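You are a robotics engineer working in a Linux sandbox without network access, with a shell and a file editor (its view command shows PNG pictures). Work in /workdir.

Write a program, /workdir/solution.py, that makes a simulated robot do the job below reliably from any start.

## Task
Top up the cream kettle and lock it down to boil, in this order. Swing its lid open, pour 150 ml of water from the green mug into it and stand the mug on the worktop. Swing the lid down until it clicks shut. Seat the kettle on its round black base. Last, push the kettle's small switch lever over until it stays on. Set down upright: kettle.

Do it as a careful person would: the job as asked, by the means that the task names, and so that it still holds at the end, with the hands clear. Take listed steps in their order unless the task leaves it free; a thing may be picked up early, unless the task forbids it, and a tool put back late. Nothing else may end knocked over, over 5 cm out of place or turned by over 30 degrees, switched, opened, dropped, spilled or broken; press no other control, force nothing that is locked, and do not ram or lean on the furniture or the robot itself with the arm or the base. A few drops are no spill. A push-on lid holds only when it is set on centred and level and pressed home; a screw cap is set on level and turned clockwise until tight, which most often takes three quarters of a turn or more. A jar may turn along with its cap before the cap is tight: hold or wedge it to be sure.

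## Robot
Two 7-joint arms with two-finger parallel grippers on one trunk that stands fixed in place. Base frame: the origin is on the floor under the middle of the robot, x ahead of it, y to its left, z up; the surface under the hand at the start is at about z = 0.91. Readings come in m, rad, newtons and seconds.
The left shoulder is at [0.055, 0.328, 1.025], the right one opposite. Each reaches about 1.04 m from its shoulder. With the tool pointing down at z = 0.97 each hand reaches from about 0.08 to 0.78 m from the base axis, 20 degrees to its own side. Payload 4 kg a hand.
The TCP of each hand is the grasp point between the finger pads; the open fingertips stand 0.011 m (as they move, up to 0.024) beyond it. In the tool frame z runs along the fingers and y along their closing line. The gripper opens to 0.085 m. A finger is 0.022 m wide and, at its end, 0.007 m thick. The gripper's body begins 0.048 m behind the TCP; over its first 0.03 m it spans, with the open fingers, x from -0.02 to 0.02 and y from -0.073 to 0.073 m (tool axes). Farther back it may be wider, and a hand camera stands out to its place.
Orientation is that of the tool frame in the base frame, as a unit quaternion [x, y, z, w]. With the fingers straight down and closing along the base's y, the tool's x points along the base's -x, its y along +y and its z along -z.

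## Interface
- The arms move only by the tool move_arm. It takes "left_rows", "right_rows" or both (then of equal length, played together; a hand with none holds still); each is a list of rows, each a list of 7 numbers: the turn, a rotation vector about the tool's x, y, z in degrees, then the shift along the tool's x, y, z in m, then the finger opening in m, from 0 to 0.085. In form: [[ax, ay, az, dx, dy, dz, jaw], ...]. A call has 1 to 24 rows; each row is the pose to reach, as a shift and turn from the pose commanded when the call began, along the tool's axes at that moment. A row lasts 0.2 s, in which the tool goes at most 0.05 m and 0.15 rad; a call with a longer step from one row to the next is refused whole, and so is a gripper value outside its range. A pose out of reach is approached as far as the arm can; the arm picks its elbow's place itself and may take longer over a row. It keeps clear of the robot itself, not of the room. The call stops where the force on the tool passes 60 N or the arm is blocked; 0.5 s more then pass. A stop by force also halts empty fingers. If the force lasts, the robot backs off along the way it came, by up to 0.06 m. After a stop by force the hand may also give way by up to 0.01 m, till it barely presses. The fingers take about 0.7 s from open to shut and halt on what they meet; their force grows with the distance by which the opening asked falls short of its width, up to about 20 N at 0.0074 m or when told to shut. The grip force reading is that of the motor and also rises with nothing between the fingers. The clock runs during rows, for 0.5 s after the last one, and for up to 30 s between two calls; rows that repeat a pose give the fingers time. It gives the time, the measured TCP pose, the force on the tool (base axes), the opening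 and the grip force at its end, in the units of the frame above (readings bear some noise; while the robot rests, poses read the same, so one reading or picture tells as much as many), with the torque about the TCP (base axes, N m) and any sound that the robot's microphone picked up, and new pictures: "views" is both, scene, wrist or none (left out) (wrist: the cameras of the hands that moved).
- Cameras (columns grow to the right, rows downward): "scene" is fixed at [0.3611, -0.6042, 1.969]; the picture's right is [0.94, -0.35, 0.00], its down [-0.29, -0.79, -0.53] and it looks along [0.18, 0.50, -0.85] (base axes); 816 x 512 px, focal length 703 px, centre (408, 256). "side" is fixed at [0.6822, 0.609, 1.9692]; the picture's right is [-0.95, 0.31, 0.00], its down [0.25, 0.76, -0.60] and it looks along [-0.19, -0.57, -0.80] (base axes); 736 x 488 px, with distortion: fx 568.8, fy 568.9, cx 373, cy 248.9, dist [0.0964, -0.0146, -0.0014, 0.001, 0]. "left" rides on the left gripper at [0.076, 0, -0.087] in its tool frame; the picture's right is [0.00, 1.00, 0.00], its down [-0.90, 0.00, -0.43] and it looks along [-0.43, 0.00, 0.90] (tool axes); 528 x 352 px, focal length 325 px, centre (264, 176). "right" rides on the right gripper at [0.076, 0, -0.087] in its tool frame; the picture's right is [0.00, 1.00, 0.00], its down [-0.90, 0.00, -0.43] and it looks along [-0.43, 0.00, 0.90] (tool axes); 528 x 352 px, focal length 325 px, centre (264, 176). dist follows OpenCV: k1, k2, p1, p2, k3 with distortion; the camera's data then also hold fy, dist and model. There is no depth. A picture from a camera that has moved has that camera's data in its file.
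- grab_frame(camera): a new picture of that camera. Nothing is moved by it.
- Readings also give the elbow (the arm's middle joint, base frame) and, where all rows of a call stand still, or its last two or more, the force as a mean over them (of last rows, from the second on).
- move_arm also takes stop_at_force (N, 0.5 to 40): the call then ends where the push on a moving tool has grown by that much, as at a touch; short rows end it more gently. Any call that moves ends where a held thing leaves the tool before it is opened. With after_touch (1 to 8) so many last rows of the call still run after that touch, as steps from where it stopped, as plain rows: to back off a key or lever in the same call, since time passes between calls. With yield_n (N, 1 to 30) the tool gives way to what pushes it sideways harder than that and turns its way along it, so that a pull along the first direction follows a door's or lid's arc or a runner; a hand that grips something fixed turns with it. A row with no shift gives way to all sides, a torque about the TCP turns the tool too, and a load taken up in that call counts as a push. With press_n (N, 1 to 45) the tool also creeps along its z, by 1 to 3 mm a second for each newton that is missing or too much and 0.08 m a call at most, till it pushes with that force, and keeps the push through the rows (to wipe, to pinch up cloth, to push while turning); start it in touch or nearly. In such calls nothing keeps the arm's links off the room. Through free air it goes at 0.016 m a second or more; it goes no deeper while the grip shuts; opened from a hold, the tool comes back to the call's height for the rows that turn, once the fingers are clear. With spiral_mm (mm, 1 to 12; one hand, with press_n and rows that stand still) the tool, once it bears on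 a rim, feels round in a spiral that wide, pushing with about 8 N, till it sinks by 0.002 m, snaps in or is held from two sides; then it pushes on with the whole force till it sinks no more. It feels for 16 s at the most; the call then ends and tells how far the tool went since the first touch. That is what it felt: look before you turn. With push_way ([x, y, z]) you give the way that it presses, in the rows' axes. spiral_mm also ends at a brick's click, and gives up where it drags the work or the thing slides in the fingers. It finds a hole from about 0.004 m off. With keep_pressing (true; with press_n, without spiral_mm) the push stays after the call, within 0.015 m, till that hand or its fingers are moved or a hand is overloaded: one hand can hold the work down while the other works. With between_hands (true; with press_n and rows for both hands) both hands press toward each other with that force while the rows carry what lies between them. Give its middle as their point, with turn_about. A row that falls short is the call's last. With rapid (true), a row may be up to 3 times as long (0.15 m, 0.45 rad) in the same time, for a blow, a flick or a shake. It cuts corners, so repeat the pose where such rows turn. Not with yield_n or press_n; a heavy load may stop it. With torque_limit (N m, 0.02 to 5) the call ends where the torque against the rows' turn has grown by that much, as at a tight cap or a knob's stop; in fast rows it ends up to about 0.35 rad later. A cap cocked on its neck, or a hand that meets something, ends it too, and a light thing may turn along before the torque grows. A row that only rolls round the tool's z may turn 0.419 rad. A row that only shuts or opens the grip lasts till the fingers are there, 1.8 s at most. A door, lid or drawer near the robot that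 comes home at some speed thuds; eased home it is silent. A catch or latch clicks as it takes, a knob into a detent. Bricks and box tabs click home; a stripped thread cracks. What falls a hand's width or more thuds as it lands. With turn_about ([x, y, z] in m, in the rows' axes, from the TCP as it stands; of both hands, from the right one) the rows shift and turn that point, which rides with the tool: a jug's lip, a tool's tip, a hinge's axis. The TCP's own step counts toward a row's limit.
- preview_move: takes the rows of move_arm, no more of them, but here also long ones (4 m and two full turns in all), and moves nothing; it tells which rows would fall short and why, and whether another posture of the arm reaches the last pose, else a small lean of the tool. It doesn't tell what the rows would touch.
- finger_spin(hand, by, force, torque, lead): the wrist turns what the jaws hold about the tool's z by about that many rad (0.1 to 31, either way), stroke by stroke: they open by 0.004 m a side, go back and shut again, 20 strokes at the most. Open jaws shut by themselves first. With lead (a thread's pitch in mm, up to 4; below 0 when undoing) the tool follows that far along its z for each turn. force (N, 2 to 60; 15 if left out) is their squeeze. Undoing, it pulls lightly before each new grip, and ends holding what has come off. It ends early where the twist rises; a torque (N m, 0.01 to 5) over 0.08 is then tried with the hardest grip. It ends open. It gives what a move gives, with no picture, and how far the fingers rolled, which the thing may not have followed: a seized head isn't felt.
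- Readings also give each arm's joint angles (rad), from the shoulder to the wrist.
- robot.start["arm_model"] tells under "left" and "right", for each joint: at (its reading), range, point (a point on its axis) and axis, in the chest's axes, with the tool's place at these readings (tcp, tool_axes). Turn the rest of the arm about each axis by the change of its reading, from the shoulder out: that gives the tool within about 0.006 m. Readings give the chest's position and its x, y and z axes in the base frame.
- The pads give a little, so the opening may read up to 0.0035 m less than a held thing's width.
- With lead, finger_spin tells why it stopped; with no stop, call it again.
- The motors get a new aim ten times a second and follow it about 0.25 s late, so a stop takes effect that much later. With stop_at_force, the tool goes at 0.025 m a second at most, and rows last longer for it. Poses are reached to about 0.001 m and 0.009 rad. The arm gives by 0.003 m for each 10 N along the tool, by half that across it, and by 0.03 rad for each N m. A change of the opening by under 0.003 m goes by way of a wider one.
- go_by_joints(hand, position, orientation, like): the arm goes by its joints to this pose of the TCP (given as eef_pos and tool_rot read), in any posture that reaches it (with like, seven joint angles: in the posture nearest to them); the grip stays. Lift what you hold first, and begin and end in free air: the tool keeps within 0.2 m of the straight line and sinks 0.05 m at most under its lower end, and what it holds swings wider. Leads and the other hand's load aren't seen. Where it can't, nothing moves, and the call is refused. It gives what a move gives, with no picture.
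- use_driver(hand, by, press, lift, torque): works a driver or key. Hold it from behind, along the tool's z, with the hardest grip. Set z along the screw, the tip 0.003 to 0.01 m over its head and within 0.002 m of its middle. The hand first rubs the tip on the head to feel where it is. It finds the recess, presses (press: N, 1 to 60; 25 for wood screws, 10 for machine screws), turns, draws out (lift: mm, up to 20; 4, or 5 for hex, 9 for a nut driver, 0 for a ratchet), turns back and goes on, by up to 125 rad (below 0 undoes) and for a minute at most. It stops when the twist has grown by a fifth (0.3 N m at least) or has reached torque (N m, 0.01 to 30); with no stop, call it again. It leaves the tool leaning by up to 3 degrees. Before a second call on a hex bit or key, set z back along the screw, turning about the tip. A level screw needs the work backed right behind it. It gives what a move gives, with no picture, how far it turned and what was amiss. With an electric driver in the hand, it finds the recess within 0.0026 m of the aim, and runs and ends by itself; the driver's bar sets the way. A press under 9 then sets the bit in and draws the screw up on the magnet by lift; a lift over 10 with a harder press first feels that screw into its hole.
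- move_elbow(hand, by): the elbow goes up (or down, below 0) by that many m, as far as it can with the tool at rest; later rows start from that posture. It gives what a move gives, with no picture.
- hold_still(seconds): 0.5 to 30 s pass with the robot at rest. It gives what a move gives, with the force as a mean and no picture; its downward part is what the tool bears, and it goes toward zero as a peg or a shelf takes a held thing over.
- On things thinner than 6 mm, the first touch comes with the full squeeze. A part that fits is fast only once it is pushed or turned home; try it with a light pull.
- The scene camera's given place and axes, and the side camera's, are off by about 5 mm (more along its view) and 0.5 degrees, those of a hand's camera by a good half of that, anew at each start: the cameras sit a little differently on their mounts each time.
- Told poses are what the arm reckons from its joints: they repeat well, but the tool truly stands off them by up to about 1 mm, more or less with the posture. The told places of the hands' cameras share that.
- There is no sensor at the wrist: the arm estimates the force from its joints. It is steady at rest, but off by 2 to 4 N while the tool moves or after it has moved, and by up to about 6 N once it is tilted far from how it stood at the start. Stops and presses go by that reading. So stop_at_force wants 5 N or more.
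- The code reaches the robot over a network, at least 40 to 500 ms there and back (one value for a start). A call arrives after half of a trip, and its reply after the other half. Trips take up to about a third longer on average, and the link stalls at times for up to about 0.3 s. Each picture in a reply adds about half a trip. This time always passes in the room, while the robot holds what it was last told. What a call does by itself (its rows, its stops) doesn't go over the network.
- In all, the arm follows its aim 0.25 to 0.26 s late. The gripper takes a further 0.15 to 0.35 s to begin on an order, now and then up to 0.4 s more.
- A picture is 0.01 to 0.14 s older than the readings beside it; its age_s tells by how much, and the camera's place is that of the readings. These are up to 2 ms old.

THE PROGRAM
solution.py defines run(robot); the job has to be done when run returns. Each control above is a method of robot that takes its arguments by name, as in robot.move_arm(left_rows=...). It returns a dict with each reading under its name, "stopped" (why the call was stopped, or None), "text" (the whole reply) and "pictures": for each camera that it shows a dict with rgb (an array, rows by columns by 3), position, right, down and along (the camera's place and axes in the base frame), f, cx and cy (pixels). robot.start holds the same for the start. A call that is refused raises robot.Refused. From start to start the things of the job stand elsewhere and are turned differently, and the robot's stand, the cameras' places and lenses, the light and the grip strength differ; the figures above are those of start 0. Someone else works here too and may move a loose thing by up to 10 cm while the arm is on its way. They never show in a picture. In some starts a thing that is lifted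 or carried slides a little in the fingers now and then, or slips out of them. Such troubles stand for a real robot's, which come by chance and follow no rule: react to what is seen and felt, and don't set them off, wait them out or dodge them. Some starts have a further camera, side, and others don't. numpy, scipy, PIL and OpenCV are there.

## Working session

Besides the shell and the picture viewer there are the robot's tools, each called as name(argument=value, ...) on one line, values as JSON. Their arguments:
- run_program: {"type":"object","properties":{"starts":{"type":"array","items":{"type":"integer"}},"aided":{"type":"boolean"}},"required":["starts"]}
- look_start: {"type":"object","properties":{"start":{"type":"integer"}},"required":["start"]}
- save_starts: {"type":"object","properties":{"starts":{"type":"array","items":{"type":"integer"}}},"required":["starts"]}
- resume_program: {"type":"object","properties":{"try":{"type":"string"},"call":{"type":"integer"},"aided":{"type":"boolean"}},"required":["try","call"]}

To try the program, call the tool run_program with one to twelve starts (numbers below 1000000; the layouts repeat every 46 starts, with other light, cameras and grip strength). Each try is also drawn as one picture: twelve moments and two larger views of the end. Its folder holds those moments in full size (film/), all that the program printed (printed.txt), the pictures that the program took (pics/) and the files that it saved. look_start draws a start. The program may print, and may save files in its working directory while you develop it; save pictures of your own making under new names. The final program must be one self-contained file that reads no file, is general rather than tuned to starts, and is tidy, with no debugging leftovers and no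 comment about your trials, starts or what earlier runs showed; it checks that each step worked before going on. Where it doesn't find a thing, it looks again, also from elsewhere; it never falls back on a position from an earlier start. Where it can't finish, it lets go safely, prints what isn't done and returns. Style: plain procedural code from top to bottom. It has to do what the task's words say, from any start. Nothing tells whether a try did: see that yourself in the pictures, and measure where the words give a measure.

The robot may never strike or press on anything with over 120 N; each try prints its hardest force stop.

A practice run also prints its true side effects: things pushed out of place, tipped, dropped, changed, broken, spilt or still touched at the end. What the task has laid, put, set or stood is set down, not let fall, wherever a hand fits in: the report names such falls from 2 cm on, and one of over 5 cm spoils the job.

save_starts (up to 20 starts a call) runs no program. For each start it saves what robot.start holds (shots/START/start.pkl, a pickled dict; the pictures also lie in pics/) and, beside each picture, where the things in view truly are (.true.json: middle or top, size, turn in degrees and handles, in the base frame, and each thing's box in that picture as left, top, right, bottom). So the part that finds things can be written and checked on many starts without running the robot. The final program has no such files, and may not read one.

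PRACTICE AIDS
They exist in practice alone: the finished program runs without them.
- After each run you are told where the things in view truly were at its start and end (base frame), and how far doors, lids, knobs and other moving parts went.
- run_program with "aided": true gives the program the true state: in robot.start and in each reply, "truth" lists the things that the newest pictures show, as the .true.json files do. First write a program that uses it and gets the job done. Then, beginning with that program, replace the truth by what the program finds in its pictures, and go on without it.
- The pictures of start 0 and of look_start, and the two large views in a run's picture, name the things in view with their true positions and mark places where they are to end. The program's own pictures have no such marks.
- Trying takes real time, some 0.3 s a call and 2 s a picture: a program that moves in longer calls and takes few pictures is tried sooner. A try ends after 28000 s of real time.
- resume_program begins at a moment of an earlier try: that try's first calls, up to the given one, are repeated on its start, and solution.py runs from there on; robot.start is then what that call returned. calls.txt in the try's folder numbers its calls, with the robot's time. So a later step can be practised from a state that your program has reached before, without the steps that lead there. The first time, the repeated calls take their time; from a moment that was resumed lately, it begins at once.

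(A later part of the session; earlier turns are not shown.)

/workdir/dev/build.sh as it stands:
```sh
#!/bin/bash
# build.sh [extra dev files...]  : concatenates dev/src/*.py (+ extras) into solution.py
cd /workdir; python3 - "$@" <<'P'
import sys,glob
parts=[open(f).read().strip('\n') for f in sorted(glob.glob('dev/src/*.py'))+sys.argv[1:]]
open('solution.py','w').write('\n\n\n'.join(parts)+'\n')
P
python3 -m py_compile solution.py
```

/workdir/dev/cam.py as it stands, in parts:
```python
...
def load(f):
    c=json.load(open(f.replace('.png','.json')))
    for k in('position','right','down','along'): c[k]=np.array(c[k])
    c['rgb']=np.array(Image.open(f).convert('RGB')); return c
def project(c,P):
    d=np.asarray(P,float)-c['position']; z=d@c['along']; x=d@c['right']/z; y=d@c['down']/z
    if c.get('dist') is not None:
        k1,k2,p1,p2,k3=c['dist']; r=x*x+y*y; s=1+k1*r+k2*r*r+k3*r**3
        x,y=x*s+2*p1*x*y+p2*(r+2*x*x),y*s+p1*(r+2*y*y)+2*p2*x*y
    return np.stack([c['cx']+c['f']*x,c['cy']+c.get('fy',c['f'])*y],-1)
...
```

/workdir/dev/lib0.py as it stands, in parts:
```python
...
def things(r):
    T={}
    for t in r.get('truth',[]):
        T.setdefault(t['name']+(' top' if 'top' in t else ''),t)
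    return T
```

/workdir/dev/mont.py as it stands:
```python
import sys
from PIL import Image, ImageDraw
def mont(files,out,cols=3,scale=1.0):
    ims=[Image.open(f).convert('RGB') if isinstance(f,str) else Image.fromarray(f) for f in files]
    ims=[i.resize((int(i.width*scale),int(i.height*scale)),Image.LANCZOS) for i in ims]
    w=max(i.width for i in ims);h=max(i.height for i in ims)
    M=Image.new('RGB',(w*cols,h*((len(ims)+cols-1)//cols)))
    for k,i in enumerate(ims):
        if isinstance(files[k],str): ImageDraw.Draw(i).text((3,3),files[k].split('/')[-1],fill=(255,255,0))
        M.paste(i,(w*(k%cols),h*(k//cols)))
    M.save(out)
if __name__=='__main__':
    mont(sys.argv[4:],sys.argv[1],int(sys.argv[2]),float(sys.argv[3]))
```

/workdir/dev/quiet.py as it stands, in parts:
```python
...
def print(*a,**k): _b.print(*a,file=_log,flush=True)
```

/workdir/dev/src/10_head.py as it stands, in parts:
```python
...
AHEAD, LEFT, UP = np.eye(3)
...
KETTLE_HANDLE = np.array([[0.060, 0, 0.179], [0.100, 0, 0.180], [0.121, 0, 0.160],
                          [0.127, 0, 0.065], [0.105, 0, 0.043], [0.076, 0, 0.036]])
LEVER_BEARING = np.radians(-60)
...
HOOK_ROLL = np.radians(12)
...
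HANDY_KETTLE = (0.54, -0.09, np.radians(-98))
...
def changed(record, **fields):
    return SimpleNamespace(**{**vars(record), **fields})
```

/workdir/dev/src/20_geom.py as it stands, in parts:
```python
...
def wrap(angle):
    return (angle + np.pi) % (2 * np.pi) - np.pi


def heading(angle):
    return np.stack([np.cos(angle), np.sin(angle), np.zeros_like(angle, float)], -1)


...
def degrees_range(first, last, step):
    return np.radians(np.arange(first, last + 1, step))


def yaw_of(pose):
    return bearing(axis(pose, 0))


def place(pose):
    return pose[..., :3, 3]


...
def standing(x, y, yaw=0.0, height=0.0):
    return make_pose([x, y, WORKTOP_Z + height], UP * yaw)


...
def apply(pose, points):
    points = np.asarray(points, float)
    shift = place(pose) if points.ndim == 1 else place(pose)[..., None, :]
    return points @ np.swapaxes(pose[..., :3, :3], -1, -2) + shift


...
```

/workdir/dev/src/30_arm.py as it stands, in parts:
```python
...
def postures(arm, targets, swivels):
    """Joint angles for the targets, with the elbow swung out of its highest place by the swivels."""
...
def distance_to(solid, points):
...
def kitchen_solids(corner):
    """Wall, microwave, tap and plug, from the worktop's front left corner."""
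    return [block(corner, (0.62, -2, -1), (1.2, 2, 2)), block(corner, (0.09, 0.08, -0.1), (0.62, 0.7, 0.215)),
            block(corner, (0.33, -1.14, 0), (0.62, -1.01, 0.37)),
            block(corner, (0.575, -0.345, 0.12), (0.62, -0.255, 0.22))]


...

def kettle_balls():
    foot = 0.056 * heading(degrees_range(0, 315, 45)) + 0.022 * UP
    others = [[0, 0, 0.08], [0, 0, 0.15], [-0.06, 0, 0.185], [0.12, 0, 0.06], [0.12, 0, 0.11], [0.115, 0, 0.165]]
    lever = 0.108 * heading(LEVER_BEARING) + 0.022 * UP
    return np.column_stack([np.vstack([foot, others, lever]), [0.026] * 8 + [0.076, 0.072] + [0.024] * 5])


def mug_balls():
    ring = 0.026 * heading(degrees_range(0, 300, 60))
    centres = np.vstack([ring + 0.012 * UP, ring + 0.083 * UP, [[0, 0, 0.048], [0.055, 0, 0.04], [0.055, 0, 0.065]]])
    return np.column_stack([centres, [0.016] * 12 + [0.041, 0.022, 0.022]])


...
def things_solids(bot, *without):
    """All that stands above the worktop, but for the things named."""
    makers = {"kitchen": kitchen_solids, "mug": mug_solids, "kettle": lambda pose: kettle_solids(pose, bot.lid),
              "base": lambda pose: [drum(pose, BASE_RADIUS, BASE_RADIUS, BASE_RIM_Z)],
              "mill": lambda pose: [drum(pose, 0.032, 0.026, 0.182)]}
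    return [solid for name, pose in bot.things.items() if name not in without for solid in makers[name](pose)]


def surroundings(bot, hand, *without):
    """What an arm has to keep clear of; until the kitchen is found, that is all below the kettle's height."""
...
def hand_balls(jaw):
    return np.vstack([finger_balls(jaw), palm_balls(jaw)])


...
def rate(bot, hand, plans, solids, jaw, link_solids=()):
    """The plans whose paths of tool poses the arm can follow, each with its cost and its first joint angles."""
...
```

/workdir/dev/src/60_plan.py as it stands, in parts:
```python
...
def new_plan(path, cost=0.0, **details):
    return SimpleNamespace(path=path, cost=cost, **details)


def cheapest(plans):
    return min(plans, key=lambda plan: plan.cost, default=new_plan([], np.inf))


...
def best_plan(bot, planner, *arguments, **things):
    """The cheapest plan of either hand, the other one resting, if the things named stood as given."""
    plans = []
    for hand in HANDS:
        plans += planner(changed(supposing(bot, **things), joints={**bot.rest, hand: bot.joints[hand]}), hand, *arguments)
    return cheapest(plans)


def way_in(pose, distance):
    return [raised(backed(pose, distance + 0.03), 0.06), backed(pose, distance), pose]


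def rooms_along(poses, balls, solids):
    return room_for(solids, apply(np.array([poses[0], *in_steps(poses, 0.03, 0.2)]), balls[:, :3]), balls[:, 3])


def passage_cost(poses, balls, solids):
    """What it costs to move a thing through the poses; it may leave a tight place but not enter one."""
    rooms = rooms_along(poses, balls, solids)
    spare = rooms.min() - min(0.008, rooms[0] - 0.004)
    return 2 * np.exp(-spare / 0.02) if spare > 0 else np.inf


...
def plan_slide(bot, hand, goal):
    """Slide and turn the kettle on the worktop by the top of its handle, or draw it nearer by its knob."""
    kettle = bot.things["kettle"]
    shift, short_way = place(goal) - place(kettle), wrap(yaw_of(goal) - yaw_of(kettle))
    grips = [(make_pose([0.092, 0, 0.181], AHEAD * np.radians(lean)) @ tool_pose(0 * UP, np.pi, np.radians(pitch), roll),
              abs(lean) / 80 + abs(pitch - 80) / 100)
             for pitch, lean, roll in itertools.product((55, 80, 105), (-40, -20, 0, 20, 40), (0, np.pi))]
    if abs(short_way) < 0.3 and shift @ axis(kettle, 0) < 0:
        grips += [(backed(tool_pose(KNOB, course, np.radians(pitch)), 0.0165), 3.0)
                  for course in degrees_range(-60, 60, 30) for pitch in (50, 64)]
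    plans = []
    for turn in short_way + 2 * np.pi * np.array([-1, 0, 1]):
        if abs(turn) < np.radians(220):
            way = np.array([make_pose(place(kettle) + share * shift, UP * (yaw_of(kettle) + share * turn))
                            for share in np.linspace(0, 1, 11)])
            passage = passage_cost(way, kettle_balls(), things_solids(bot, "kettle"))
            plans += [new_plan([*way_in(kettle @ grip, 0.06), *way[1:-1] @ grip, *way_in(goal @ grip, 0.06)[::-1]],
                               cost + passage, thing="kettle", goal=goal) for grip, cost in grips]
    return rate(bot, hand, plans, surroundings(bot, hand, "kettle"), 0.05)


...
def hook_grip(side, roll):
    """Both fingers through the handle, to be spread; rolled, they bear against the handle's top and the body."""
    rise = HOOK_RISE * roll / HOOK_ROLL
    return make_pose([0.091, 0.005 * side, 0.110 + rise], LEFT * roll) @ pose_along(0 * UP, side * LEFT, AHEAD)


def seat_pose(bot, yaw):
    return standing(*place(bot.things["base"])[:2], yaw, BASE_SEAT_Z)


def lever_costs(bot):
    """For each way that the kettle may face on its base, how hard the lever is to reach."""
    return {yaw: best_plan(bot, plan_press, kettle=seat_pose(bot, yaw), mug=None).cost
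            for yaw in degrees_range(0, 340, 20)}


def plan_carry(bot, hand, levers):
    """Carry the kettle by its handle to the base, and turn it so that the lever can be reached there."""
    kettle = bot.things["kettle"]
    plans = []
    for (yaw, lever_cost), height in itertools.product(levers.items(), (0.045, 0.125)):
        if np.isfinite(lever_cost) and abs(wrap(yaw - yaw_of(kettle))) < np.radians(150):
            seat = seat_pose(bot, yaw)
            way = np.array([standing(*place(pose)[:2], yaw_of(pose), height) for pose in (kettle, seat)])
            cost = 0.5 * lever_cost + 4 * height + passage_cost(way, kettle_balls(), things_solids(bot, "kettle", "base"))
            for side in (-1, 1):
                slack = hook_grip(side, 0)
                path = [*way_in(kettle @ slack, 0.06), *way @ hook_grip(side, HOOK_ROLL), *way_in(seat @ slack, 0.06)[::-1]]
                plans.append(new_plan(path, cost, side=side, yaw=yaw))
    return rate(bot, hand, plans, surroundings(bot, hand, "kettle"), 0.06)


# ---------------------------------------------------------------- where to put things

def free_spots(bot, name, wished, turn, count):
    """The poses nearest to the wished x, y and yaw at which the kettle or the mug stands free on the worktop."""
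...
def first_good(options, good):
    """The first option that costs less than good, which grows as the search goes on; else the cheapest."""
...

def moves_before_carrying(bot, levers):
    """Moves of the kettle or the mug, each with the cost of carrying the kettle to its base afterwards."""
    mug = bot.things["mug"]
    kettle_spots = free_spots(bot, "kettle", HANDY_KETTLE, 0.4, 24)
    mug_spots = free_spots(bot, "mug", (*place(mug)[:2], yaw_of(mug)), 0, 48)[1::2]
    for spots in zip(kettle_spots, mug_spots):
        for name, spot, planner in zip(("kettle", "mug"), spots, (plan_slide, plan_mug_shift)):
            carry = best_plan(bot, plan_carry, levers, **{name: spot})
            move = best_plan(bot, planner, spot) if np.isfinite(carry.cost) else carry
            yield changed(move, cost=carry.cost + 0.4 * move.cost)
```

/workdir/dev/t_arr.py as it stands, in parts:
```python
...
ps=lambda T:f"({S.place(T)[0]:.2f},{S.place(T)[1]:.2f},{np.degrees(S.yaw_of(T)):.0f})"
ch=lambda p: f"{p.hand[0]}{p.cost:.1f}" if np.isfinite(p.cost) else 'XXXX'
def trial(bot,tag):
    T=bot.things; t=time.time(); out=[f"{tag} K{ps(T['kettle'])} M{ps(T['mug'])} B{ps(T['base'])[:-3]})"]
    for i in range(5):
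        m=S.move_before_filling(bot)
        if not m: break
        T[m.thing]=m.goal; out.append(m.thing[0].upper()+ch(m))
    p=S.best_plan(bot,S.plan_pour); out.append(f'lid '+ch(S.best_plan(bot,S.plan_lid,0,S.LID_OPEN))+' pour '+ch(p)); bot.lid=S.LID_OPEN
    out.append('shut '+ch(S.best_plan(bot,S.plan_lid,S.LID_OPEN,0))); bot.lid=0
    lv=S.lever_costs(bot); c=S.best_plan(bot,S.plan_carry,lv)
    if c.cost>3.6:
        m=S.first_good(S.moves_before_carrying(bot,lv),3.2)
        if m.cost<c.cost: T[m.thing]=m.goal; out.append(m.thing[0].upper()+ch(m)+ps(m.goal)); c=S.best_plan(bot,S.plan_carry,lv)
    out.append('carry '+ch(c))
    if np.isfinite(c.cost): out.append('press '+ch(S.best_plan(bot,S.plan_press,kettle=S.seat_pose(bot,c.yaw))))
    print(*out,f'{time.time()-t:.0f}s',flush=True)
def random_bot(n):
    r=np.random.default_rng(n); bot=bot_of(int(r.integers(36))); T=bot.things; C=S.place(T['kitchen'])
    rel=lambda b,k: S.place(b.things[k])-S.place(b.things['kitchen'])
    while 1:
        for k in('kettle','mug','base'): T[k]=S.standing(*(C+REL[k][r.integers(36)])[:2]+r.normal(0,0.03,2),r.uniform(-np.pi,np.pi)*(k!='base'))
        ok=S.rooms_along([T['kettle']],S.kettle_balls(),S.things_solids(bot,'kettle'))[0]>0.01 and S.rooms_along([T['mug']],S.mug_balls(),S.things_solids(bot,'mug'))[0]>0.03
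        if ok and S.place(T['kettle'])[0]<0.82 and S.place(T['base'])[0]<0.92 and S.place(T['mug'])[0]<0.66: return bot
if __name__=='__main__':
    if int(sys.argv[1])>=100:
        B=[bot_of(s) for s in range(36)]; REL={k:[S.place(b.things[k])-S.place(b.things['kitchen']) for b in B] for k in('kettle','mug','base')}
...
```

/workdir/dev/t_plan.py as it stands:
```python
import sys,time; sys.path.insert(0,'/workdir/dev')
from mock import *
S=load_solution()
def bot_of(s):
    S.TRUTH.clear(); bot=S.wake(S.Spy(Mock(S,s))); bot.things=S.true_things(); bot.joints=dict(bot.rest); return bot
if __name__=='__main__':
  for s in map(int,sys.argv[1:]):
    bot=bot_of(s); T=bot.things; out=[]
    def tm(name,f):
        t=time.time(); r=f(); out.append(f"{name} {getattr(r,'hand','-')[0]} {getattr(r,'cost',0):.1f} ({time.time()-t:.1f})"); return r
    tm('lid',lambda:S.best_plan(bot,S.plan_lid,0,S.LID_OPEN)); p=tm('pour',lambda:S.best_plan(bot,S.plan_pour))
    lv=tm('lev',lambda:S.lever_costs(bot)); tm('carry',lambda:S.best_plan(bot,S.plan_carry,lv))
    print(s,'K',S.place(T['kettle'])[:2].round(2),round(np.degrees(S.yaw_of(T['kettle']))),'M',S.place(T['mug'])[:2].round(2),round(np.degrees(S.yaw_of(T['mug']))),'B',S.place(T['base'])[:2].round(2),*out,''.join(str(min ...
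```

```bash
cd /workdir/dev; cat > t_c.py <<'E'
from t_arr import *
for s in map(int,sys.argv[1:]):
    bot=bot_of(s); T=bot.things; lv=S.lever_costs(bot); print(s,{k:ps(v) for k,v in T.items()}); print({round(np.degrees(k)):round(float(v),1) for k,v in lv.items()})
    print('on seat',[(round(np.degrees(k)),ch(S.best_plan(bot,S.plan_carry,{k:0},kettle=S.seat_pose(bot,k),mug=None))) for k in lv])
    for x,y in((0.54,-0.09),(0.54,-0.2),(0.6,-0.09),(0.54,0.0),(0.6,0.1)):
        print(x,y,*[f"{yaw}:"+ch(S.best_plan(bot,S.plan_carry,lv,kettle=S.standing(x,y,np.radians(yaw)),mug=None)) for yaw in range(180,320,15)])
E
OMP_NUM_THREADS=1 python3 t_c.py 25 18 12
```

```text
25 {'kettle': '(0.50,-0.21,-67)', 'mug': '(0.44,0.27,15)', 'base': '(0.91,0.08,0)', 'kitchen': '(0.38,0.33,0)', 'mill': '(0.90,-0.06,0)'}
{0: inf, 20: inf, 40: inf, 60: inf, 80: inf, 100: inf, 120: inf, 140: inf, 160: 0.8, 180: 0.7, 200: 0.6, 220: 0.5, 240: 0.6, 260: 0.6, 280: 0.7, 300: 1.8, 320: inf, 340: inf}
on seat [(0, 'XXXX'), (20, 'XXXX'), (40, 'XXXX'), (60, 'XXXX'), (80, 'l2.9'), (100, 'l2.8'), (120, 'r2.8'), (140, 'r2.8'), (160, 'r2.9'), (180, 'XXXX'), (200, 'XXXX'), (220, 'l3.9'), (240, 'l3.4'), (260, 'l4.0'), (280, 'XXXX'), (300, 'XXXX'), (320, 'XXXX'), (340, 'XXXX')]
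0.54 -0.09 180:XXXX 195:XXXX 210:XXXX 225:XXXX 240:XXXX 255:XXXX 270:XXXX 285:XXXX 300:XXXX 315:XXXX
0.54 -0.2 180:XXXX 195:XXXX 210:XXXX 225:XXXX 240:XXXX 255:XXXX 270:XXXX 285:XXXX 300:XXXX 315:XXXX
0.6 -0.09 180:XXXX 195:XXXX 210:XXXX 225:XXXX 240:XXXX 255:XXXX 270:XXXX 285:XXXX 300:XXXX 315:XXXX
0.54 0.0 180:XXXX 195:XXXX 210:XXXX 225:XXXX 240:XXXX 255:XXXX 270:XXXX 285:XXXX 300:XXXX 315:XXXX
0.6 0.1 180:XXXX 195:XXXX 210:XXXX 225:XXXX 240:XXXX 255:XXXX 270:XXXX 285:XXXX 300:XXXX 315:XXXX
18 {'kettle': '(0.81,-0.24,171)', 'mug': '(0.54,0.01,79)', 'base': '(0.81,0.08,0)', 'kitchen': '(0.28,0.33,0)', 'mill': '(0.80,-0.06,0)'}
{0: inf, 20: inf, 40: inf, 60: inf, 80: inf, 100: inf, 120: inf, 140: 1.0, 160: 0.8, 180: 0.7, 200: 0.6, 220: 0.6, 240: 0.6, 260: 0.5, 280: 0.6, 300: 1.6, 320: inf, 340: inf}
on seat [(0, 'XXXX'), (20, 'XXXX'), (40, 'XXXX'), (60, 'XXXX'), (80, 'l3.0'), (100, 'r2.9'), (120, 'r2.8'), (140, 'r2.8'), (160, 'r2.8'), (180, 'XXXX'), (200, 'XXXX'), (220, 'l4.4'), (240, 'l3.5'), (260, 'r4.0'), (280, 'XXXX'), (300, 'XXXX'), (320, 'XXXX'), (340, 'XXXX')]
0.54 -0.09 180:XXXX 195:XXXX 210:XXXX 225:XXXX 240:XXXX 255:XXXX 270:XXXX 285:XXXX 300:XXXX 315:XXXX
0.54 -0.2 180:XXXX 195:XXXX 210:XXXX 225:XXXX 240:XXXX 255:XXXX 270:XXXX 285:XXXX 300:XXXX 315:XXXX
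0.6 -0.09 180:XXXX 195:XXXX 210:XXXX 225:XXXX 240:XXXX 255:XXXX 270:XXXX 285:XXXX 300:XXXX 315:XXXX
0.54 0.0 180:XXXX 195:XXXX 210:XXXX 225:XXXX 240:XXXX 255:XXXX 270:XXXX 285:XXXX 300:XXXX 315:XXXX
0.6 0.1 180:XXXX 195:XXXX 210:XXXX 225:XXXX 240:XXXX 255:XXXX 270:XXXX 285:XXXX 300:XXXX 315:XXXX
12 {'kettle': '(0.53,-0.13,-79)', 'mug': '(0.55,0.07,37)', 'base': '(0.90,0.15,0)', 'kitchen': '(0.38,0.33,0)', 'mill': '(0.90,-0.06,0)'}
{0: inf, 20: inf, 40: inf, 60: inf, 80: inf, 100: inf, 120: inf, 140: inf, 160: 1.0, 180: 0.8, 200: 0.6, 220: 0.6, 240: 0.5, 260: 0.6, 280: 0.6, 300: 0.8, 320: 1.5, 340: inf}
on seat [(0, 'XXXX'), (20, 'XXXX'), (40, 'XXXX'), (60, 'XXXX'), (80, 'l4.1'), (100, 'l2.8'), (120, 'l2.8'), (140, 'r2.7'), (160, 'r2.7'), (180, 'XXXX'), (200, 'XXXX'), (220, 'XXXX'), (240, 'l2.6'), (260, 'l2.6'), (280, 'XXXX'), (300, 'XXXX'), (320, 'XXXX'), (340, 'XXXX')]
0.54 -0.09 180:l3.2 195:l3.7 210:r4.3 225:r4.0 240:l3.6 255:l3.4 270:l3.7 285:XXXX 300:l5.6 315:r3.9
0.54 -0.2 180:l3.1 195:l3.3 210:l3.5 225:l3.3 240:l3.3 255:l4.2 270:XXXX 285:XXXX 300:XXXX 315:r3.7
0.6 -0.09 180:l3.2 195:l3.2 210:l3.7 225:r3.8 240:l3.4 255:l3.3 270:l3.7 285:l4.3 300:r4.7 315:r3.5
0.54 0.0 180:r3.5 195:r3.7 210:r4.2 225:r4.6 240:r3.7 255:r3.6 270:l3.5 285:l3.8 300:l4.5 315:r4.2
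0.6 0.1 180:r3.4 195:r3.7 210:l4.1 225:r3.9 240:r3.6 255:r3.4 270:r3.4 285:l3.5 300:r3.8 315:r3.4
```

```bash
cd /workdir; python3 - <<'P'
f='/workdir/dev/src/30_arm.py'; s=open(f).read()
a=s.index('def kettle_balls():'); b=s.index('def mug_balls():')
s=s[:a]+'''def kettle_balls():
    foot = 0.056 * heading(degrees_range(0, 330, 30)) + 0.021 * UP
    handle = np.linspace(KETTLE_HANDLE[2], KETTLE_HANDLE[3], 5)
    tips = [0.113 * heading(LEVER_BEARING) + 0.022 * UP, [-0.067, 0, 0.186]]
    centres = np.vstack([foot, handle, tips, 0.08 * UP, 0.15 * UP])
    return np.column_stack([centres, [0.024] * 12 + [0.016] * 7 + [0.074, 0.071]])


'''+s[b:]
open(f,'w').write(s)
f='/workdir/dev/src/60_plan.py'; s=open(f).read()
s=s.replace('''def passage_cost(poses, balls, solids):
    """What it costs to move a thing through the poses; it may leave a tight place but not enter one."""
    rooms = rooms_along(poses, balls, solids)
    spare = rooms.min() - min(0.008, rooms[0] - 0.004)
''','''def passage_cost(poses, balls, solids, room=0.012):
    """What it costs to move a thing through the poses, keeping that much room unless it has less to begin with."""
    rooms = rooms_along(poses, balls, solids)
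    spare = rooms.min() - min(room, rooms[0] - 0.004)
''')
s=s.replace('''    kettle = bot.things["kettle"]
    plans = []
    for (yaw, lever_cost), height''','''    kettle, in_the_way = bot.things["kettle"], things_solids(bot, "kettle", "base")
    room = min(0.012, rooms_along([bot.things["base"]], np.array([[0, 0, 0.04, 0.086]]), in_the_way)[0])
    plans = []
    for (yaw, lever_cost), height''')
s=s.replace('passage_cost(way, kettle_balls(), things_solids(bot, "kettle", "base"))','passage_cost(way, kettle_balls(), in_the_way, room)')
open(f,'w').write(s)
P
dev/build.sh dev/dbg.py; cd dev; export OMP_NUM_THREADS=1 OPENBLAS_NUM_THREADS=1; (timeout 570 python3 t_arr.py 25 12 $(seq 100 2 139) > /tmp/a0.txt 2>&1 &  timeout 570 python3 t_arr.py 18 $(seq 101 2 139) > /tmp/a1.txt 2>&1; wait); cat /tmp/a0.txt /tmp/a1.txt | sort -n | sed '/XXXX/! s/ K(.*B([^)]*)//'
```

```text
                                                                  ~~~~~~~~~~^^^
                                                                  ~~~~~~~~~~^^^
                                                         ^^^
                                                         ^^^
    for k in('kettle','mug','base'): T[k]=S.standing(*(C+REL[k][r.integers(36)])[:2]+r.normal(0,0.03,2),r.uniform(-np.pi,np.pi)*(k!='base'))
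    for k in('kettle','mug','base'): T[k]=S.standing(*(C+REL[k][r.integers(36)])[:2]+r.normal(0,0.03,2),r.uniform(-np.pi,np.pi)*(k!='base'))
    for s in map(int,sys.argv[1:]): trial(bot_of(s) if s<100 else random_bot(s),s)
    for s in map(int,sys.argv[1:]): trial(bot_of(s) if s<100 else random_bot(s),s)
  File "/workdir/dev/t_arr.py", line 23, in random_bot
  File "/workdir/dev/t_arr.py", line 23, in random_bot
  File "/workdir/dev/t_arr.py", line 29, in <module>
  File "/workdir/dev/t_arr.py", line 29, in <module>
NameError: name 'REL' is not defined. Did you mean: 'rel'?
NameError: name 'REL' is not defined. Did you mean: 'rel'?
Traceback (most recent call last):
Traceback (most recent call last):
12 lid r1.1 pour r3.3 shut r1.0 Kr4.3(0.54,-0.14,-121) carry l3.9 press l0.5 12s
18 K(0.81,-0.24,171) M(0.54,0.01,79) B(0.81,0.08) Kr2.8 lid r1.2 pour l3.7 shut r1.3 carry XXXX 35s
25 K(0.50,-0.21,-67) M(0.44,0.27,15) B(0.91,0.08) Mr6.9 lid r1.0 pour r3.1 shut r1.1 carry XXXX 12s
```

```bash
cd /workdir/dev; sed -i 's/if int(sys.argv\[1\])>=100/if int(sys.argv[-1])>=100/' t_arr.py; cat > t_c.py <<'E'
from t_arr import *
for s in map(int,sys.argv[1:]):
    bot=bot_of(s); T=bot.things; del T['mug']; so=S.things_solids(bot,'kettle','base'); B=S.kettle_balls()
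    print(s,S.apply(np.linalg.inv(T['kitchen']),S.place(T['base'])),S.rooms_along([bot.things["base"]], np.array([[0, 0, 0.04, 0.086]]), so))
    for yaw in (160,220,240,260):
        way=np.array([S.standing(0.54,-0.09,np.radians(262),0.045),S.standing(*S.place(T['base'])[:2],np.radians(yaw),0.045)])
        print(yaw,S.rooms_along(way,B,so).round(3))
E
OMP_NUM_THREADS=1 python3 t_c.py 25 18; python3 mont.py ../view/m.png 2 0.8 ../shots/25/pics/000_scene.png ../shots/18/pics/000_scene.png
```

```text
25 [ 0.531  -0.2445  0.    ] [0.003]
160 [ 0.1    0.1    0.1    0.1    0.1    0.1    0.096  0.074  0.054  0.037  0.024  0.016  0.016 -0.004 -0.029]
220 [ 0.1    0.1    0.1    0.1    0.1    0.1    0.097  0.074  0.053  0.036  0.024  0.019  0.016 -0.004 -0.029]
240 [ 0.1    0.1    0.1    0.1    0.1    0.1    0.095  0.073  0.053  0.038  0.024  0.016  0.019 -0.004 -0.029]
260 [ 0.1    0.1    0.1    0.1    0.1    0.1    0.095  0.074  0.055  0.036  0.024  0.019  0.016 -0.007 -0.029]
18 [ 0.53   -0.2445  0.    ] [0.004]
160 [ 0.1    0.1    0.1    0.076  0.054  0.035  0.019  0.009  0.005  0.01  -0.005 -0.028]
220 [ 0.1    0.1    0.1    0.078  0.056  0.036  0.019  0.01   0.007  0.009 -0.005 -0.028]
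240 [ 0.1    0.1    0.1    0.077  0.054  0.035  0.021  0.01   0.005  0.012 -0.005 -0.028]
260 [ 0.1    0.1    0.1    0.076  0.054  0.036  0.02   0.009  0.008  0.009 -0.008 -0.028]
```

View /workdir/view/m.png

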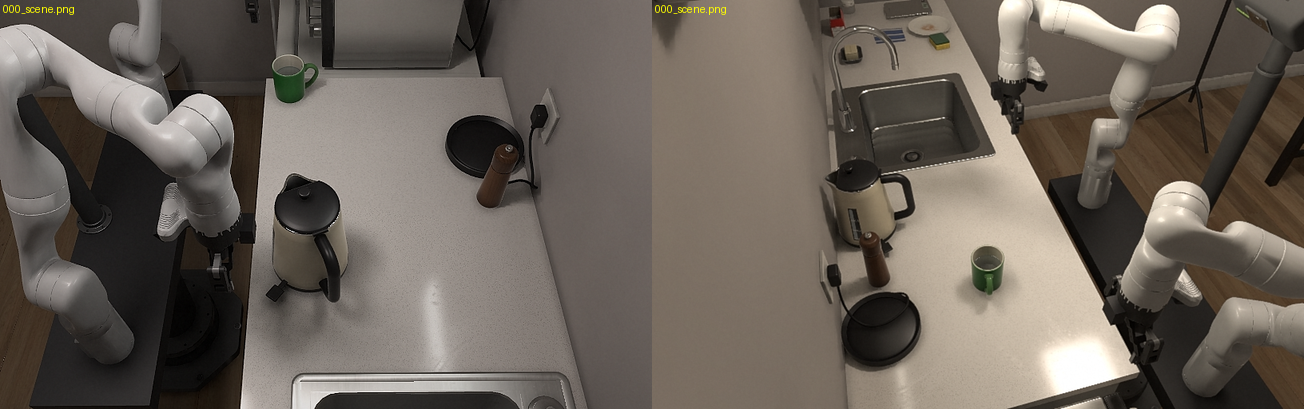

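```bash
cd /workdir/dev; cat > t_plug.py <<'E'
from t_arr import *
import cam,cv2,mont,itertools
ims=[]
for s in (25,18,0,3,5,7,9,11):
    bot=bot_of(s); K=bot.things['kitchen']; c=cam.load(f'/workdir/shots/{s}/pics/000_scene.png')
    lo,hi=np.array([0.588,-0.318,0.15]),np.array([0.612,-0.282,0.19])
    P=S.apply(K,np.array(list(itertools.product(*zip(lo,hi))))); uv=cam.project(c,P); o=uv.mean(0).astype(int)-40
    if o.min()<0: continue
    im=cv2.resize((255*(c['rgb'][o[1]:o[1]+80,o[0]:o[0]+80]/255)**0.7).astype(np.uint8),None,fx=4,fy=4,interpolation=cv2.INTER_CUBIC)
    for u in (uv-o)*4: cv2.circle(im,(int(u[0]),int(u[1])),2,(255,0,0),-1)
    ims.append(im)
mont.mont(ims,'/workdir/view/m.png',4,0.8)
E
OMP_NUM_THREADS=1 python3 t_plug.py
```

```text
(no output)
```

View /workdir/view/m.png

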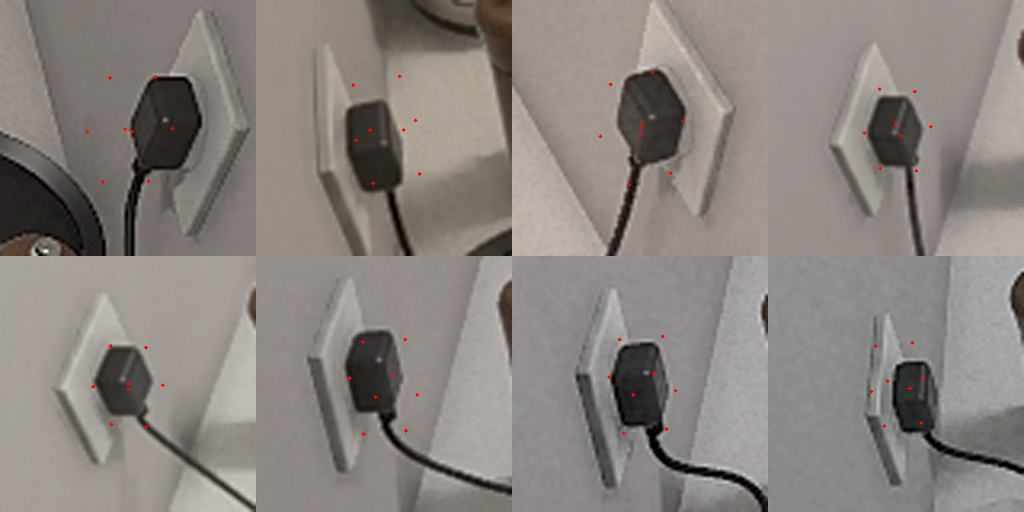

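```bash
cd /workdir; python3 - <<'P'
f='/workdir/dev/src/30_arm.py'; s=open(f).read()
s=s.replace('(0.575, -0.345, 0.12), (0.62, -0.255, 0.22)','(0.595, -0.316, 0.15), (0.62, -0.284, 0.19)')
open(f,'w').write(s)
f='/workdir/dev/src/60_plan.py'; s=open(f).read()
s=s.replace('''    room = min(0.012, rooms_along([bot.things["base"]], np.array([[0, 0, 0.04, 0.086]]), in_the_way)[0])
''','''    seated_body = np.array([[0, 0, 0.04, 0.086], [0, 0, 0.17, 0.078]])
    room = min(0.012, rooms_along([bot.things["base"]], seated_body, in_the_way)[0])
''')
open(f,'w').write(s)
P
dev/build.sh dev/dbg.py; cp solution.py /tmp/sol_arr.py; cd dev; export OMP_NUM_THREADS=1 OPENBLAS_NUM_THREADS=1; (timeout 570 python3 t_arr.py 25 12 $(seq 100 2 139) > /tmp/a0.txt 2>&1 &  timeout 570 python3 t_arr.py 18 $(seq 101 2 139) > /tmp/a1.txt 2>&1; wait); cat /tmp/a0.txt /tmp/a1.txt | sort -n | sed '/XXXX/! s/ K(.*B([^)]*)//'
```

```text
12 lid r1.1 pour r3.3 shut r1.0 Kr4.3(0.54,-0.14,-121) carry l3.9 press l0.5 10s
18 K(0.81,-0.24,171) M(0.54,0.01,79) B(0.81,0.08) Kr2.8 lid r1.2 pour l3.7 shut r1.3 carry XXXX 36s
25 K(0.50,-0.21,-67) M(0.44,0.27,15) B(0.91,0.08) Mr6.9 lid r1.0 pour r3.1 shut r1.1 carry XXXX 12s
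100 Mr7.5 Kr1.0 lid r0.9 pour r3.6 shut r0.9 carry l2.1 press r0.6 13s
101 Ml7.6 Kr1.9 lid r0.9 pour r3.8 shut r0.9 carry l2.2 press r0.6 20s
102 Kr1.2 lid r1.0 pour r3.3 shut r1.0 carry l2.9 press r0.7 10s
103 Ml7.1 lid r1.0 pour r3.1 shut r1.4 Kr3.4(0.54,-0.09,-98) carry l2.9 press r0.5 8s
104 Kr1.2 lid r0.8 pour l3.7 shut r0.8 carry l2.0 press r0.6 8s
105 Ml7.2 Kr2.4 lid r0.9 pour r3.6 shut r0.9 carry l1.7 press r0.6 16s
106 Ml7.0 lid r0.8 pour r4.1 shut r0.9 carry l2.4 press r0.7 7s
107 Ml7.6 Kr3.4 Kr1.8 lid r1.0 pour r3.7 shut r1.0 carry l1.8 press r0.6 23s
108 Ml8.3 Kr1.2 lid r1.1 pour r3.5 shut r1.1 carry l4.2 press l0.7 86s
109 Mr7.1 Kr1.6 lid r0.9 pour r3.6 shut r0.9 carry l1.9 press r0.6 22s
110 K(0.44,-0.19,1) M(0.46,0.08,73) B(0.85,0.18) Mr8.2 Kr1.3 lid r1.1 pour r3.1 shut r1.0 carry XXXX 90s
111 Ml7.4 Kr3.8 Kr1.5 lid r1.0 pour r3.3 shut r1.0 carry l2.6 press r0.6 19s
112 Ml7.3 Kl1.6 lid r0.9 pour r3.6 shut r0.9 carry l2.0 press r0.7 17s
113 Mr7.5 Kr1.3 lid r0.9 pour r3.5 shut r0.9 carry l2.9 press r0.6 19s
114 Mr7.2 Kr3.4 Kr2.0 lid r0.9 pour r3.6 shut r0.9 carry l1.8 press r0.6 18s
115 Mr7.3 Kr1.8 lid r0.9 pour r3.6 shut r0.9 carry l2.1 press r0.6 17s
116 K(0.44,-0.26,162) M(0.43,0.07,17) B(0.73,0.09) Kr2.3 lid r0.9 pour r3.8 shut r0.9 carry XXXX 49s
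117 Ml7.5 Kr1.3 lid r0.9 pour r3.6 shut r0.9 carry l1.9 press r0.6 15s
118 Mr7.3 lid r0.7 pour r3.7 shut r0.6 Kr3.0(0.54,-0.09,-98) carry l2.7 press r0.6 13s
119 Ml7.7 lid r0.8 pour r4.1 shut r0.8 Mr2.9(0.48,0.23,40) carry l2.7 press r0.6 24s
120 Ml7.2 Kr3.8 Kr2.0 lid r1.2 pour r3.1 shut r1.1 carry l2.3 press r1.0 22s
121 Ml7.4 Kr4.0 Kr2.2 lid r1.1 pour r3.3 shut r1.0 carry l2.9 press r0.6 24s
122 Kr2.9 lid r0.9 pour r3.7 shut r0.9 carry l2.2 press l0.8 9s
123 Ml7.8 Kr0.9 lid r1.1 pour r3.3 shut r1.1 carry l3.4 press r0.7 26s
124 Ml7.3 Kr3.0 lid r0.9 pour r3.6 shut r0.9 carry l1.9 press r0.6 11s
125 Mr6.8 lid r1.0 pour r3.6 shut r0.9 carry l3.1 press r0.7 7s
126 Mr7.4 Kr1.3 lid r1.1 pour r3.3 shut r1.0 carry l2.5 press l0.7 17s
127 Ml7.4 Kr2.8 Kr1.8 lid r0.9 pour r3.6 shut r0.9 carry l2.4 press r0.6 22s
128 Kr1.6 lid r1.0 pour r3.6 shut r1.0 carry l1.8 press r0.7 7s
129 Ml7.2 Kr1.7 lid r0.9 pour r3.6 shut r0.9 carry l1.8 press r0.6 13s
130 Mr7.3 Kr1.8 lid r0.9 pour r3.6 shut r0.9 carry l2.0 press r0.6 15s
131 Mr7.5 Kr0.9 lid r1.1 pour r3.3 shut r1.1 carry l2.9 press r0.6 23s
132 Mr7.9 Kr3.1 lid r1.1 pour r3.1 shut r1.1 carry l2.3 press r0.7 25s
133 Mr7.5 Kr2.2 lid r0.9 pour r3.5 shut r0.9 carry l2.6 press r0.6 19s
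134 Mr7.5 Kl2.9 Kr2.0 lid r0.9 pour r3.7 shut r0.9 carry l2.4 press r0.6 28s
135 Ml7.4 Kr3.5 Kr1.5 lid r1.0 pour r3.3 shut r1.0 carry l2.5 press l0.8 18s
136 Ml8.3 Kr1.3 lid r1.0 pour r3.3 shut r1.0 carry l2.0 press r0.8 44s
137 Ml8.0 Kr5.1 Kr2.8 lid r1.0 pour r2.9 shut r1.0 Ml3.7(0.75,0.01,17) carry l3.1 press r0.6 45s
139 Ml7.6 Kr0.9 lid r1.0 pour r3.3 shut r1.0 carry l2.7 press r0.6 13s
```

```bash
cd /workdir/dev; cat > t_c.py <<'E'
import t_arr
from t_arr import *
B_=[bot_of(s) for s in range(36)]; t_arr.REL={k:[S.place(b.things[k])-S.place(b.things['kitchen']) for b in B_] for k in('kettle','mug','base')}
for s in map(int,sys.argv[1:]):
    bot=bot_of(s) if s<100 else random_bot(s); T=bot.things; del T['mug']; so=S.things_solids(bot,'kettle','base'); B=S.kettle_balls()
    print(s,S.apply(np.linalg.inv(T['kitchen']),S.place(T['base'])),S.apply(np.linalg.inv(T['kitchen']),S.place(T['mill'])),S.rooms_along([bot.things["base"]], np.array([[0, 0, 0.04, 0.086],[0, 0, 0.17, 0.078]]), so))
    for yaw in (160,240):
        way=np.array([S.standing(0.54,-0.09,np.radians(262),0.045),S.standing(*S.place(T['base'])[:2],np.radians(yaw),0.045)])
        d=np.array([S.distance_to(x,S.apply(way[1],B[:,:3]))-B[:,3] for x in so])
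        print(yaw,S.rooms_along(way,B,so).round(3)[-6:],np.unravel_index(d.argmin(),d.shape))
E
OMP_NUM_THREADS=1 python3 t_c.py 25 18 110 116
```

```text
25 [ 0.531  -0.2445  0.    ] [ 0.52  -0.388  0.   ] [-0.0028]
160 [0.037 0.024 0.016 0.016 0.023 0.004] (np.int64(3), np.int64(20))
240 [0.038 0.024 0.016 0.019 0.023 0.004] (np.int64(3), np.int64(20))
18 [ 0.53   -0.2445  0.    ] [ 0.52  -0.388  0.   ] [-0.0019]
160 [0.019 0.009 0.005 0.01  0.021 0.005] (np.int64(3), np.int64(20))
240 [0.021 0.01  0.005 0.012 0.019 0.005] (np.int64(3), np.int64(20))
110 [ 0.5673 -0.1441  0.    ] [ 0.52  -0.388  0.   ] [-0.0333]
160 [ 0.049  0.058  0.035  0.014 -0.007 -0.026] (np.int64(0), np.int64(7))
240 [ 0.051  0.059  0.038  0.016 -0.005 -0.027] (np.int64(0), np.int64(4))
116 [ 0.5061 -0.2431  0.    ] [ 0.52  -0.388  0.   ] [0.0199]
160 [0.021 0.011 0.007 0.011 0.021 0.027] (np.int64(3), np.int64(20))
240 [0.021 0.013 0.007 0.011 0.023 0.027] (np.int64(3), np.int64(20))
```

```bash
cd /workdir/dev; cat > t_c.py <<'E'
from t_arr import *
for s in map(int,sys.argv[1:]):
    bot=bot_of(s); T=bot.things; del T['mug']; K=T['kettle']=S.standing(0.54,-0.09,np.radians(255)); h='left'; arm=bot.arm[h]
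    for yaw in (220,240,260):
      seat=S.seat_pose(bot,np.radians(yaw)); way=np.array([S.standing(*S.place(p)[:2],S.yaw_of(p),0.045) for p in (K,seat)])
      for side in(1,):
        slack=S.hook_grip(side,0); path=[*S.way_in(K@slack,0.06),*way@S.hook_grip(side,S.HOOK_ROLL),*S.way_in(seat@slack,0.06)[::-1]]
        for sw in(0,0.5,-0.5):
            q=S.postures(arm,np.array(path[:1]),np.array([sw]))[0]
            print(s,yaw,side,sw,why(S,arm,q,path,S.surroundings(bot,h,'kettle'),S.hand_balls(0.06)))
E
OMP_NUM_THREADS=1 python3 t_c.py 25 18
```

```text
25 220 1 0 ((0.009, 'step', 19, 'solid', 11, 'block', [0.73, 0.72, 0.97], 'link9'), 'miss', 0.0, (-1.1, 'j5', 19))
25 220 1 0.5 ((-0.072, 'step', 1, 'solid', 2, 'rod', [-0.08, 0.0, 0.7], 'link3'), 'miss', 0.0, (-0.92, 'j5', 19))
25 220 1 -0.5 ((-0.052, 'step', 17, 'solid', 11, 'block', [0.73, 0.72, 0.97], 'link6'), 'miss', 0.0, (-1.37, 'j5', 14))
25 240 1 0 ((0.021, 'step', 15, 'solid', 14, 'drum', [0.9, -0.06, 0.91], [0.0, 0.034, 0.011, 0.011]), 'miss', 0.0, (-0.41, 'j5', 14))
25 240 1 0.5 ((-0.072, 'step', 1, 'solid', 2, 'rod', [-0.08, 0.0, 0.7], 'link3'), 'miss', 0.0, (-0.44, 'j5', 19))
25 240 1 -0.5 ((0.021, 'step', 15, 'solid', 14, 'drum', [0.9, -0.06, 0.91], [0.0, 0.034, 0.011, 0.011]), 'miss', 0.0, (-0.36, 'j5', 15))
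25 260 1 0 ((0.011, 'step', 14, 'solid', 14, 'drum', [0.9, -0.06, 0.91], [0.0, 0.034, 0.011, 0.011]), 'miss', 0.0, (0.37, 'j5', 17))
25 260 1 0.5 ((-0.072, 'step', 1, 'solid', 2, 'rod', [-0.08, 0.0, 0.7], 'link3'), 'miss', 0.0, (0.34, 'j5', 19))
25 260 1 -0.5 ((0.011, 'step', 14, 'solid', 14, 'drum', [0.9, -0.06, 0.91], [0.0, 0.034, 0.011, 0.011]), 'miss', 0.0, (0.26, 'j6', 1))
18 220 1 0 ((0.007, 'step', 17, 'solid', 11, 'block', [0.63, 0.72, 0.97], 'link9'), 'miss', 0.0, (-1.02, 'j5', 17))
18 220 1 0.5 ((-0.072, 'step', 1, 'solid', 2, 'rod', [-0.08, 0.0, 0.7], 'link3'), 'miss', 0.0, (-0.92, 'j5', 17))
18 220 1 -0.5 ((-0.024, 'step', 15, 'solid', 11, 'block', [0.63, 0.72, 0.97], 'link7'), 'miss', 0.0, (-1.09, 'j5', 17))
18 240 1 0 ((0.021, 'step', 14, 'solid', 14, 'drum', [0.8, -0.06, 0.91], [0.0, 0.034, 0.011, 0.011]), 'miss', 0.0, (-0.31, 'j5', 18))
18 240 1 0.5 ((-0.072, 'step', 1, 'solid', 2, 'rod', [-0.08, 0.0, 0.7], 'link3'), 'miss', 0.0, (-0.35, 'j5', 18))
18 240 1 -0.5 ((0.021, 'step', 14, 'solid', 14, 'drum', [0.8, -0.06, 0.91], [0.0, 0.034, 0.011, 0.011]), 'miss', 0.0, (-0.25, 'j5', 15))
18 260 1 0 ((0.005, 'step', 12, 'solid', 14, 'drum', [0.8, -0.06, 0.91], [0.0, 0.034, 0.011, 0.011]), 'miss', 0.0, (0.41, 'j5', 14))
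18 260 1 0.5 ((-0.072, 'step', 1, 'solid', 2, 'rod', [-0.08, 0.0, 0.7], 'link3'), 'miss', 0.0, (0.36, 'j5', 13))
18 260 1 -0.5 ((0.005, 'step', 12, 'solid', 14, 'drum', [0.8, -0.06, 0.91], [0.0, 0.034, 0.011, 0.011]), 'miss', 0.0, (0.26, 'j6', 1))
```

```bash
cd /workdir; python3 - <<'P'
f='/workdir/dev/src/60_plan.py'; s=open(f).read()
a=s.index('def plan_carry('); b=s.index('# ---------------------------------------------------------------- where to put')
s=s[:a]+'''def carrying_way(bot, yaw, height):
    """The kettle's way to its base at a height over the worktop, straight or bowed round what stands near."""
    kettle, seat, in_the_way = bot.things["kettle"], seat_pose(bot, yaw), things_solids(bot, "kettle", "base")
    seated_body = np.array([[0, 0, 0.025, 0.086], [0, 0, 0.155, 0.078]])
    room = min(0.012, rooms_along([seat], seated_body, in_the_way)[0])
    shift, turn = place(seat) - place(kettle), wrap(yaw - yaw_of(kettle))
    ways = []
    for bow in (0, -0.2, 0.2):
        middle = place(kettle) + 0.6 * shift + bow * np.cross(UP, shift)
        stations = np.array([standing(*at[:2], yaw_of(kettle) + share * turn, height)
                             for at, share in ((place(kettle), 0), (middle, 0.6), (place(seat), 1))])
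        ways.append(new_plan(stations, abs(bow) + 4 * height + passage_cost(stations, kettle_balls(), in_the_way, room)))
        if ways[0].cost < 4 * height + 0.2:
            break
    return cheapest(ways)


def plan_carry(bot, hand, levers):
    """Carry the kettle by its handle to the base, and turn it so that the lever can be reached there."""
    kettle, plans = bot.things["kettle"], []
    for (yaw, lever_cost), height in itertools.product(levers.items(), (0.045, 0.125)):
        if np.isfinite(lever_cost) and abs(wrap(yaw - yaw_of(kettle))) < np.radians(150):
            way = carrying_way(bot, yaw, height)
            for side in (-1, 1):
                path = [*way_in(kettle @ hook_grip(side, 0), 0.06), *way.path @ hook_grip(side, HOOK_ROLL),
                        *way_in(seat_pose(bot, yaw) @ hook_grip(side, 0), 0.06)[::-1]]
                plans.append(new_plan(path, way.cost + 0.5 * lever_cost, side=side, yaw=yaw))
    return rate(bot, hand, plans, surroundings(bot, hand, "kettle"), 0.06)


'''+s[b:]
a=s.index('def moves_before_carrying')
s=s[:a]+'''def clearing_moves(bot, levers):
    """Moves of the kettle or the mug, each with the cost of carrying the kettle to its base afterwards."""
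    mug = bot.things["mug"]
    mug_spots = free_spots(bot, "mug", (*place(mug)[:2], yaw_of(mug)), 0, 48)[1::2]
    for kettle_spot, mug_spot in zip(free_spots(bot, "kettle", HANDY_KETTLE, 0.4, 24), mug_spots):
        after_shift = best_plan(bot, plan_carry, levers, mug=mug_spot).cost
        after_slide = best_plan(bot, plan_carry, levers, kettle=kettle_spot).cost
        if after_slide > 4:
            after_slide = min(after_slide, best_plan(bot, plan_carry, levers, kettle=kettle_spot, mug=None).cost + 1)
        for planner, spot, cost in ((plan_slide, kettle_spot, after_slide), (plan_mug_shift, mug_spot, after_shift)):
            move = best_plan(bot, planner, spot) if np.isfinite(cost) else new_plan([])
            yield changed(move, cost=cost + 0.4 * move.cost)


def move_before_carrying(bot):
    """The next move of the mug or the kettle that the carrying calls for, or None."""
    levers = lever_costs(bot)
    at_once = best_plan(bot, plan_carry, levers).cost
    if at_once < 4:
        return None
    move = first_good(clearing_moves(bot, levers), 3.2)
    return move if move.cost < at_once else None
'''
open(f,'w').write(s)
f='/workdir/dev/t_arr.py'; s=open(f).read()
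a=s.index("    lv=S.lever_costs(bot); c="); b=s.index("    out.append('carry '")
s=s[:a]+'''    for i in range(4):
        m=S.move_before_carrying(bot)
        if not m: break
        T[m.thing]=m.goal; out.append(m.thing[0].upper()+ch(m)+ps(m.goal))
    lv=S.lever_costs(bot); c=S.best_plan(bot,S.plan_carry,lv)
'''+s[b:]
s=s.replace("S.place(T['base'])[0]<0.92","S.place(T['base'])[0]<min(0.92,C[0]+0.531)")
open(f,'w').write(s)
P
dev/build.sh dev/dbg.py; cd dev; export OMP_NUM_THREADS=1 OPENBLAS_NUM_THREADS=1; (timeout 570 python3 t_arr.py 25 12 116 > /tmp/a0.txt 2>&1 &  timeout 570 python3 t_arr.py 18 108 > /tmp/a1.txt 2>&1; wait); cat /tmp/a0.txt /tmp/a1.txt | sort -n
```

```text
12 K(0.53,-0.13,-79) M(0.55,0.07,37) B(0.90,0.15) lid r1.1 pour r3.3 shut r1.0 Kr4.3(0.54,-0.14,-121) carry l3.9 press l0.5 14s
18 K(0.81,-0.24,171) M(0.54,0.01,79) B(0.81,0.08) Kr2.8 lid r1.2 pour l3.7 shut r1.3 Ml5.6(0.48,-0.04,79) carry l5.1 press r0.6 50s
25 K(0.50,-0.21,-67) M(0.44,0.27,15) B(0.91,0.08) Mr6.9 lid r1.0 pour r3.1 shut r1.1 Kr5.4(0.54,-0.14,-121) Ml5.0(0.53,0.07,40) Ml4.8(0.48,0.01,40) carry l4.4 press l0.6 37s
108 K(0.56,-0.14,180) M(0.34,0.11,-100) B(0.53,0.22) Kr1.2 lid r0.8 pour l4.4 shut r0.8 carry l2.3 press r0.6 42s
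116 K(0.44,-0.26,162) M(0.43,0.07,17) B(0.73,0.09) Kr2.3 lid r0.9 pour r3.8 shut r0.9 Kr4.7(0.54,-0.09,-121) Kr4.6(0.54,-0.09,-121) Kr4.6(0.54,-0.09,-121) Kr4.6(0.54,-0.09,-121) carry XXXX 70s
```

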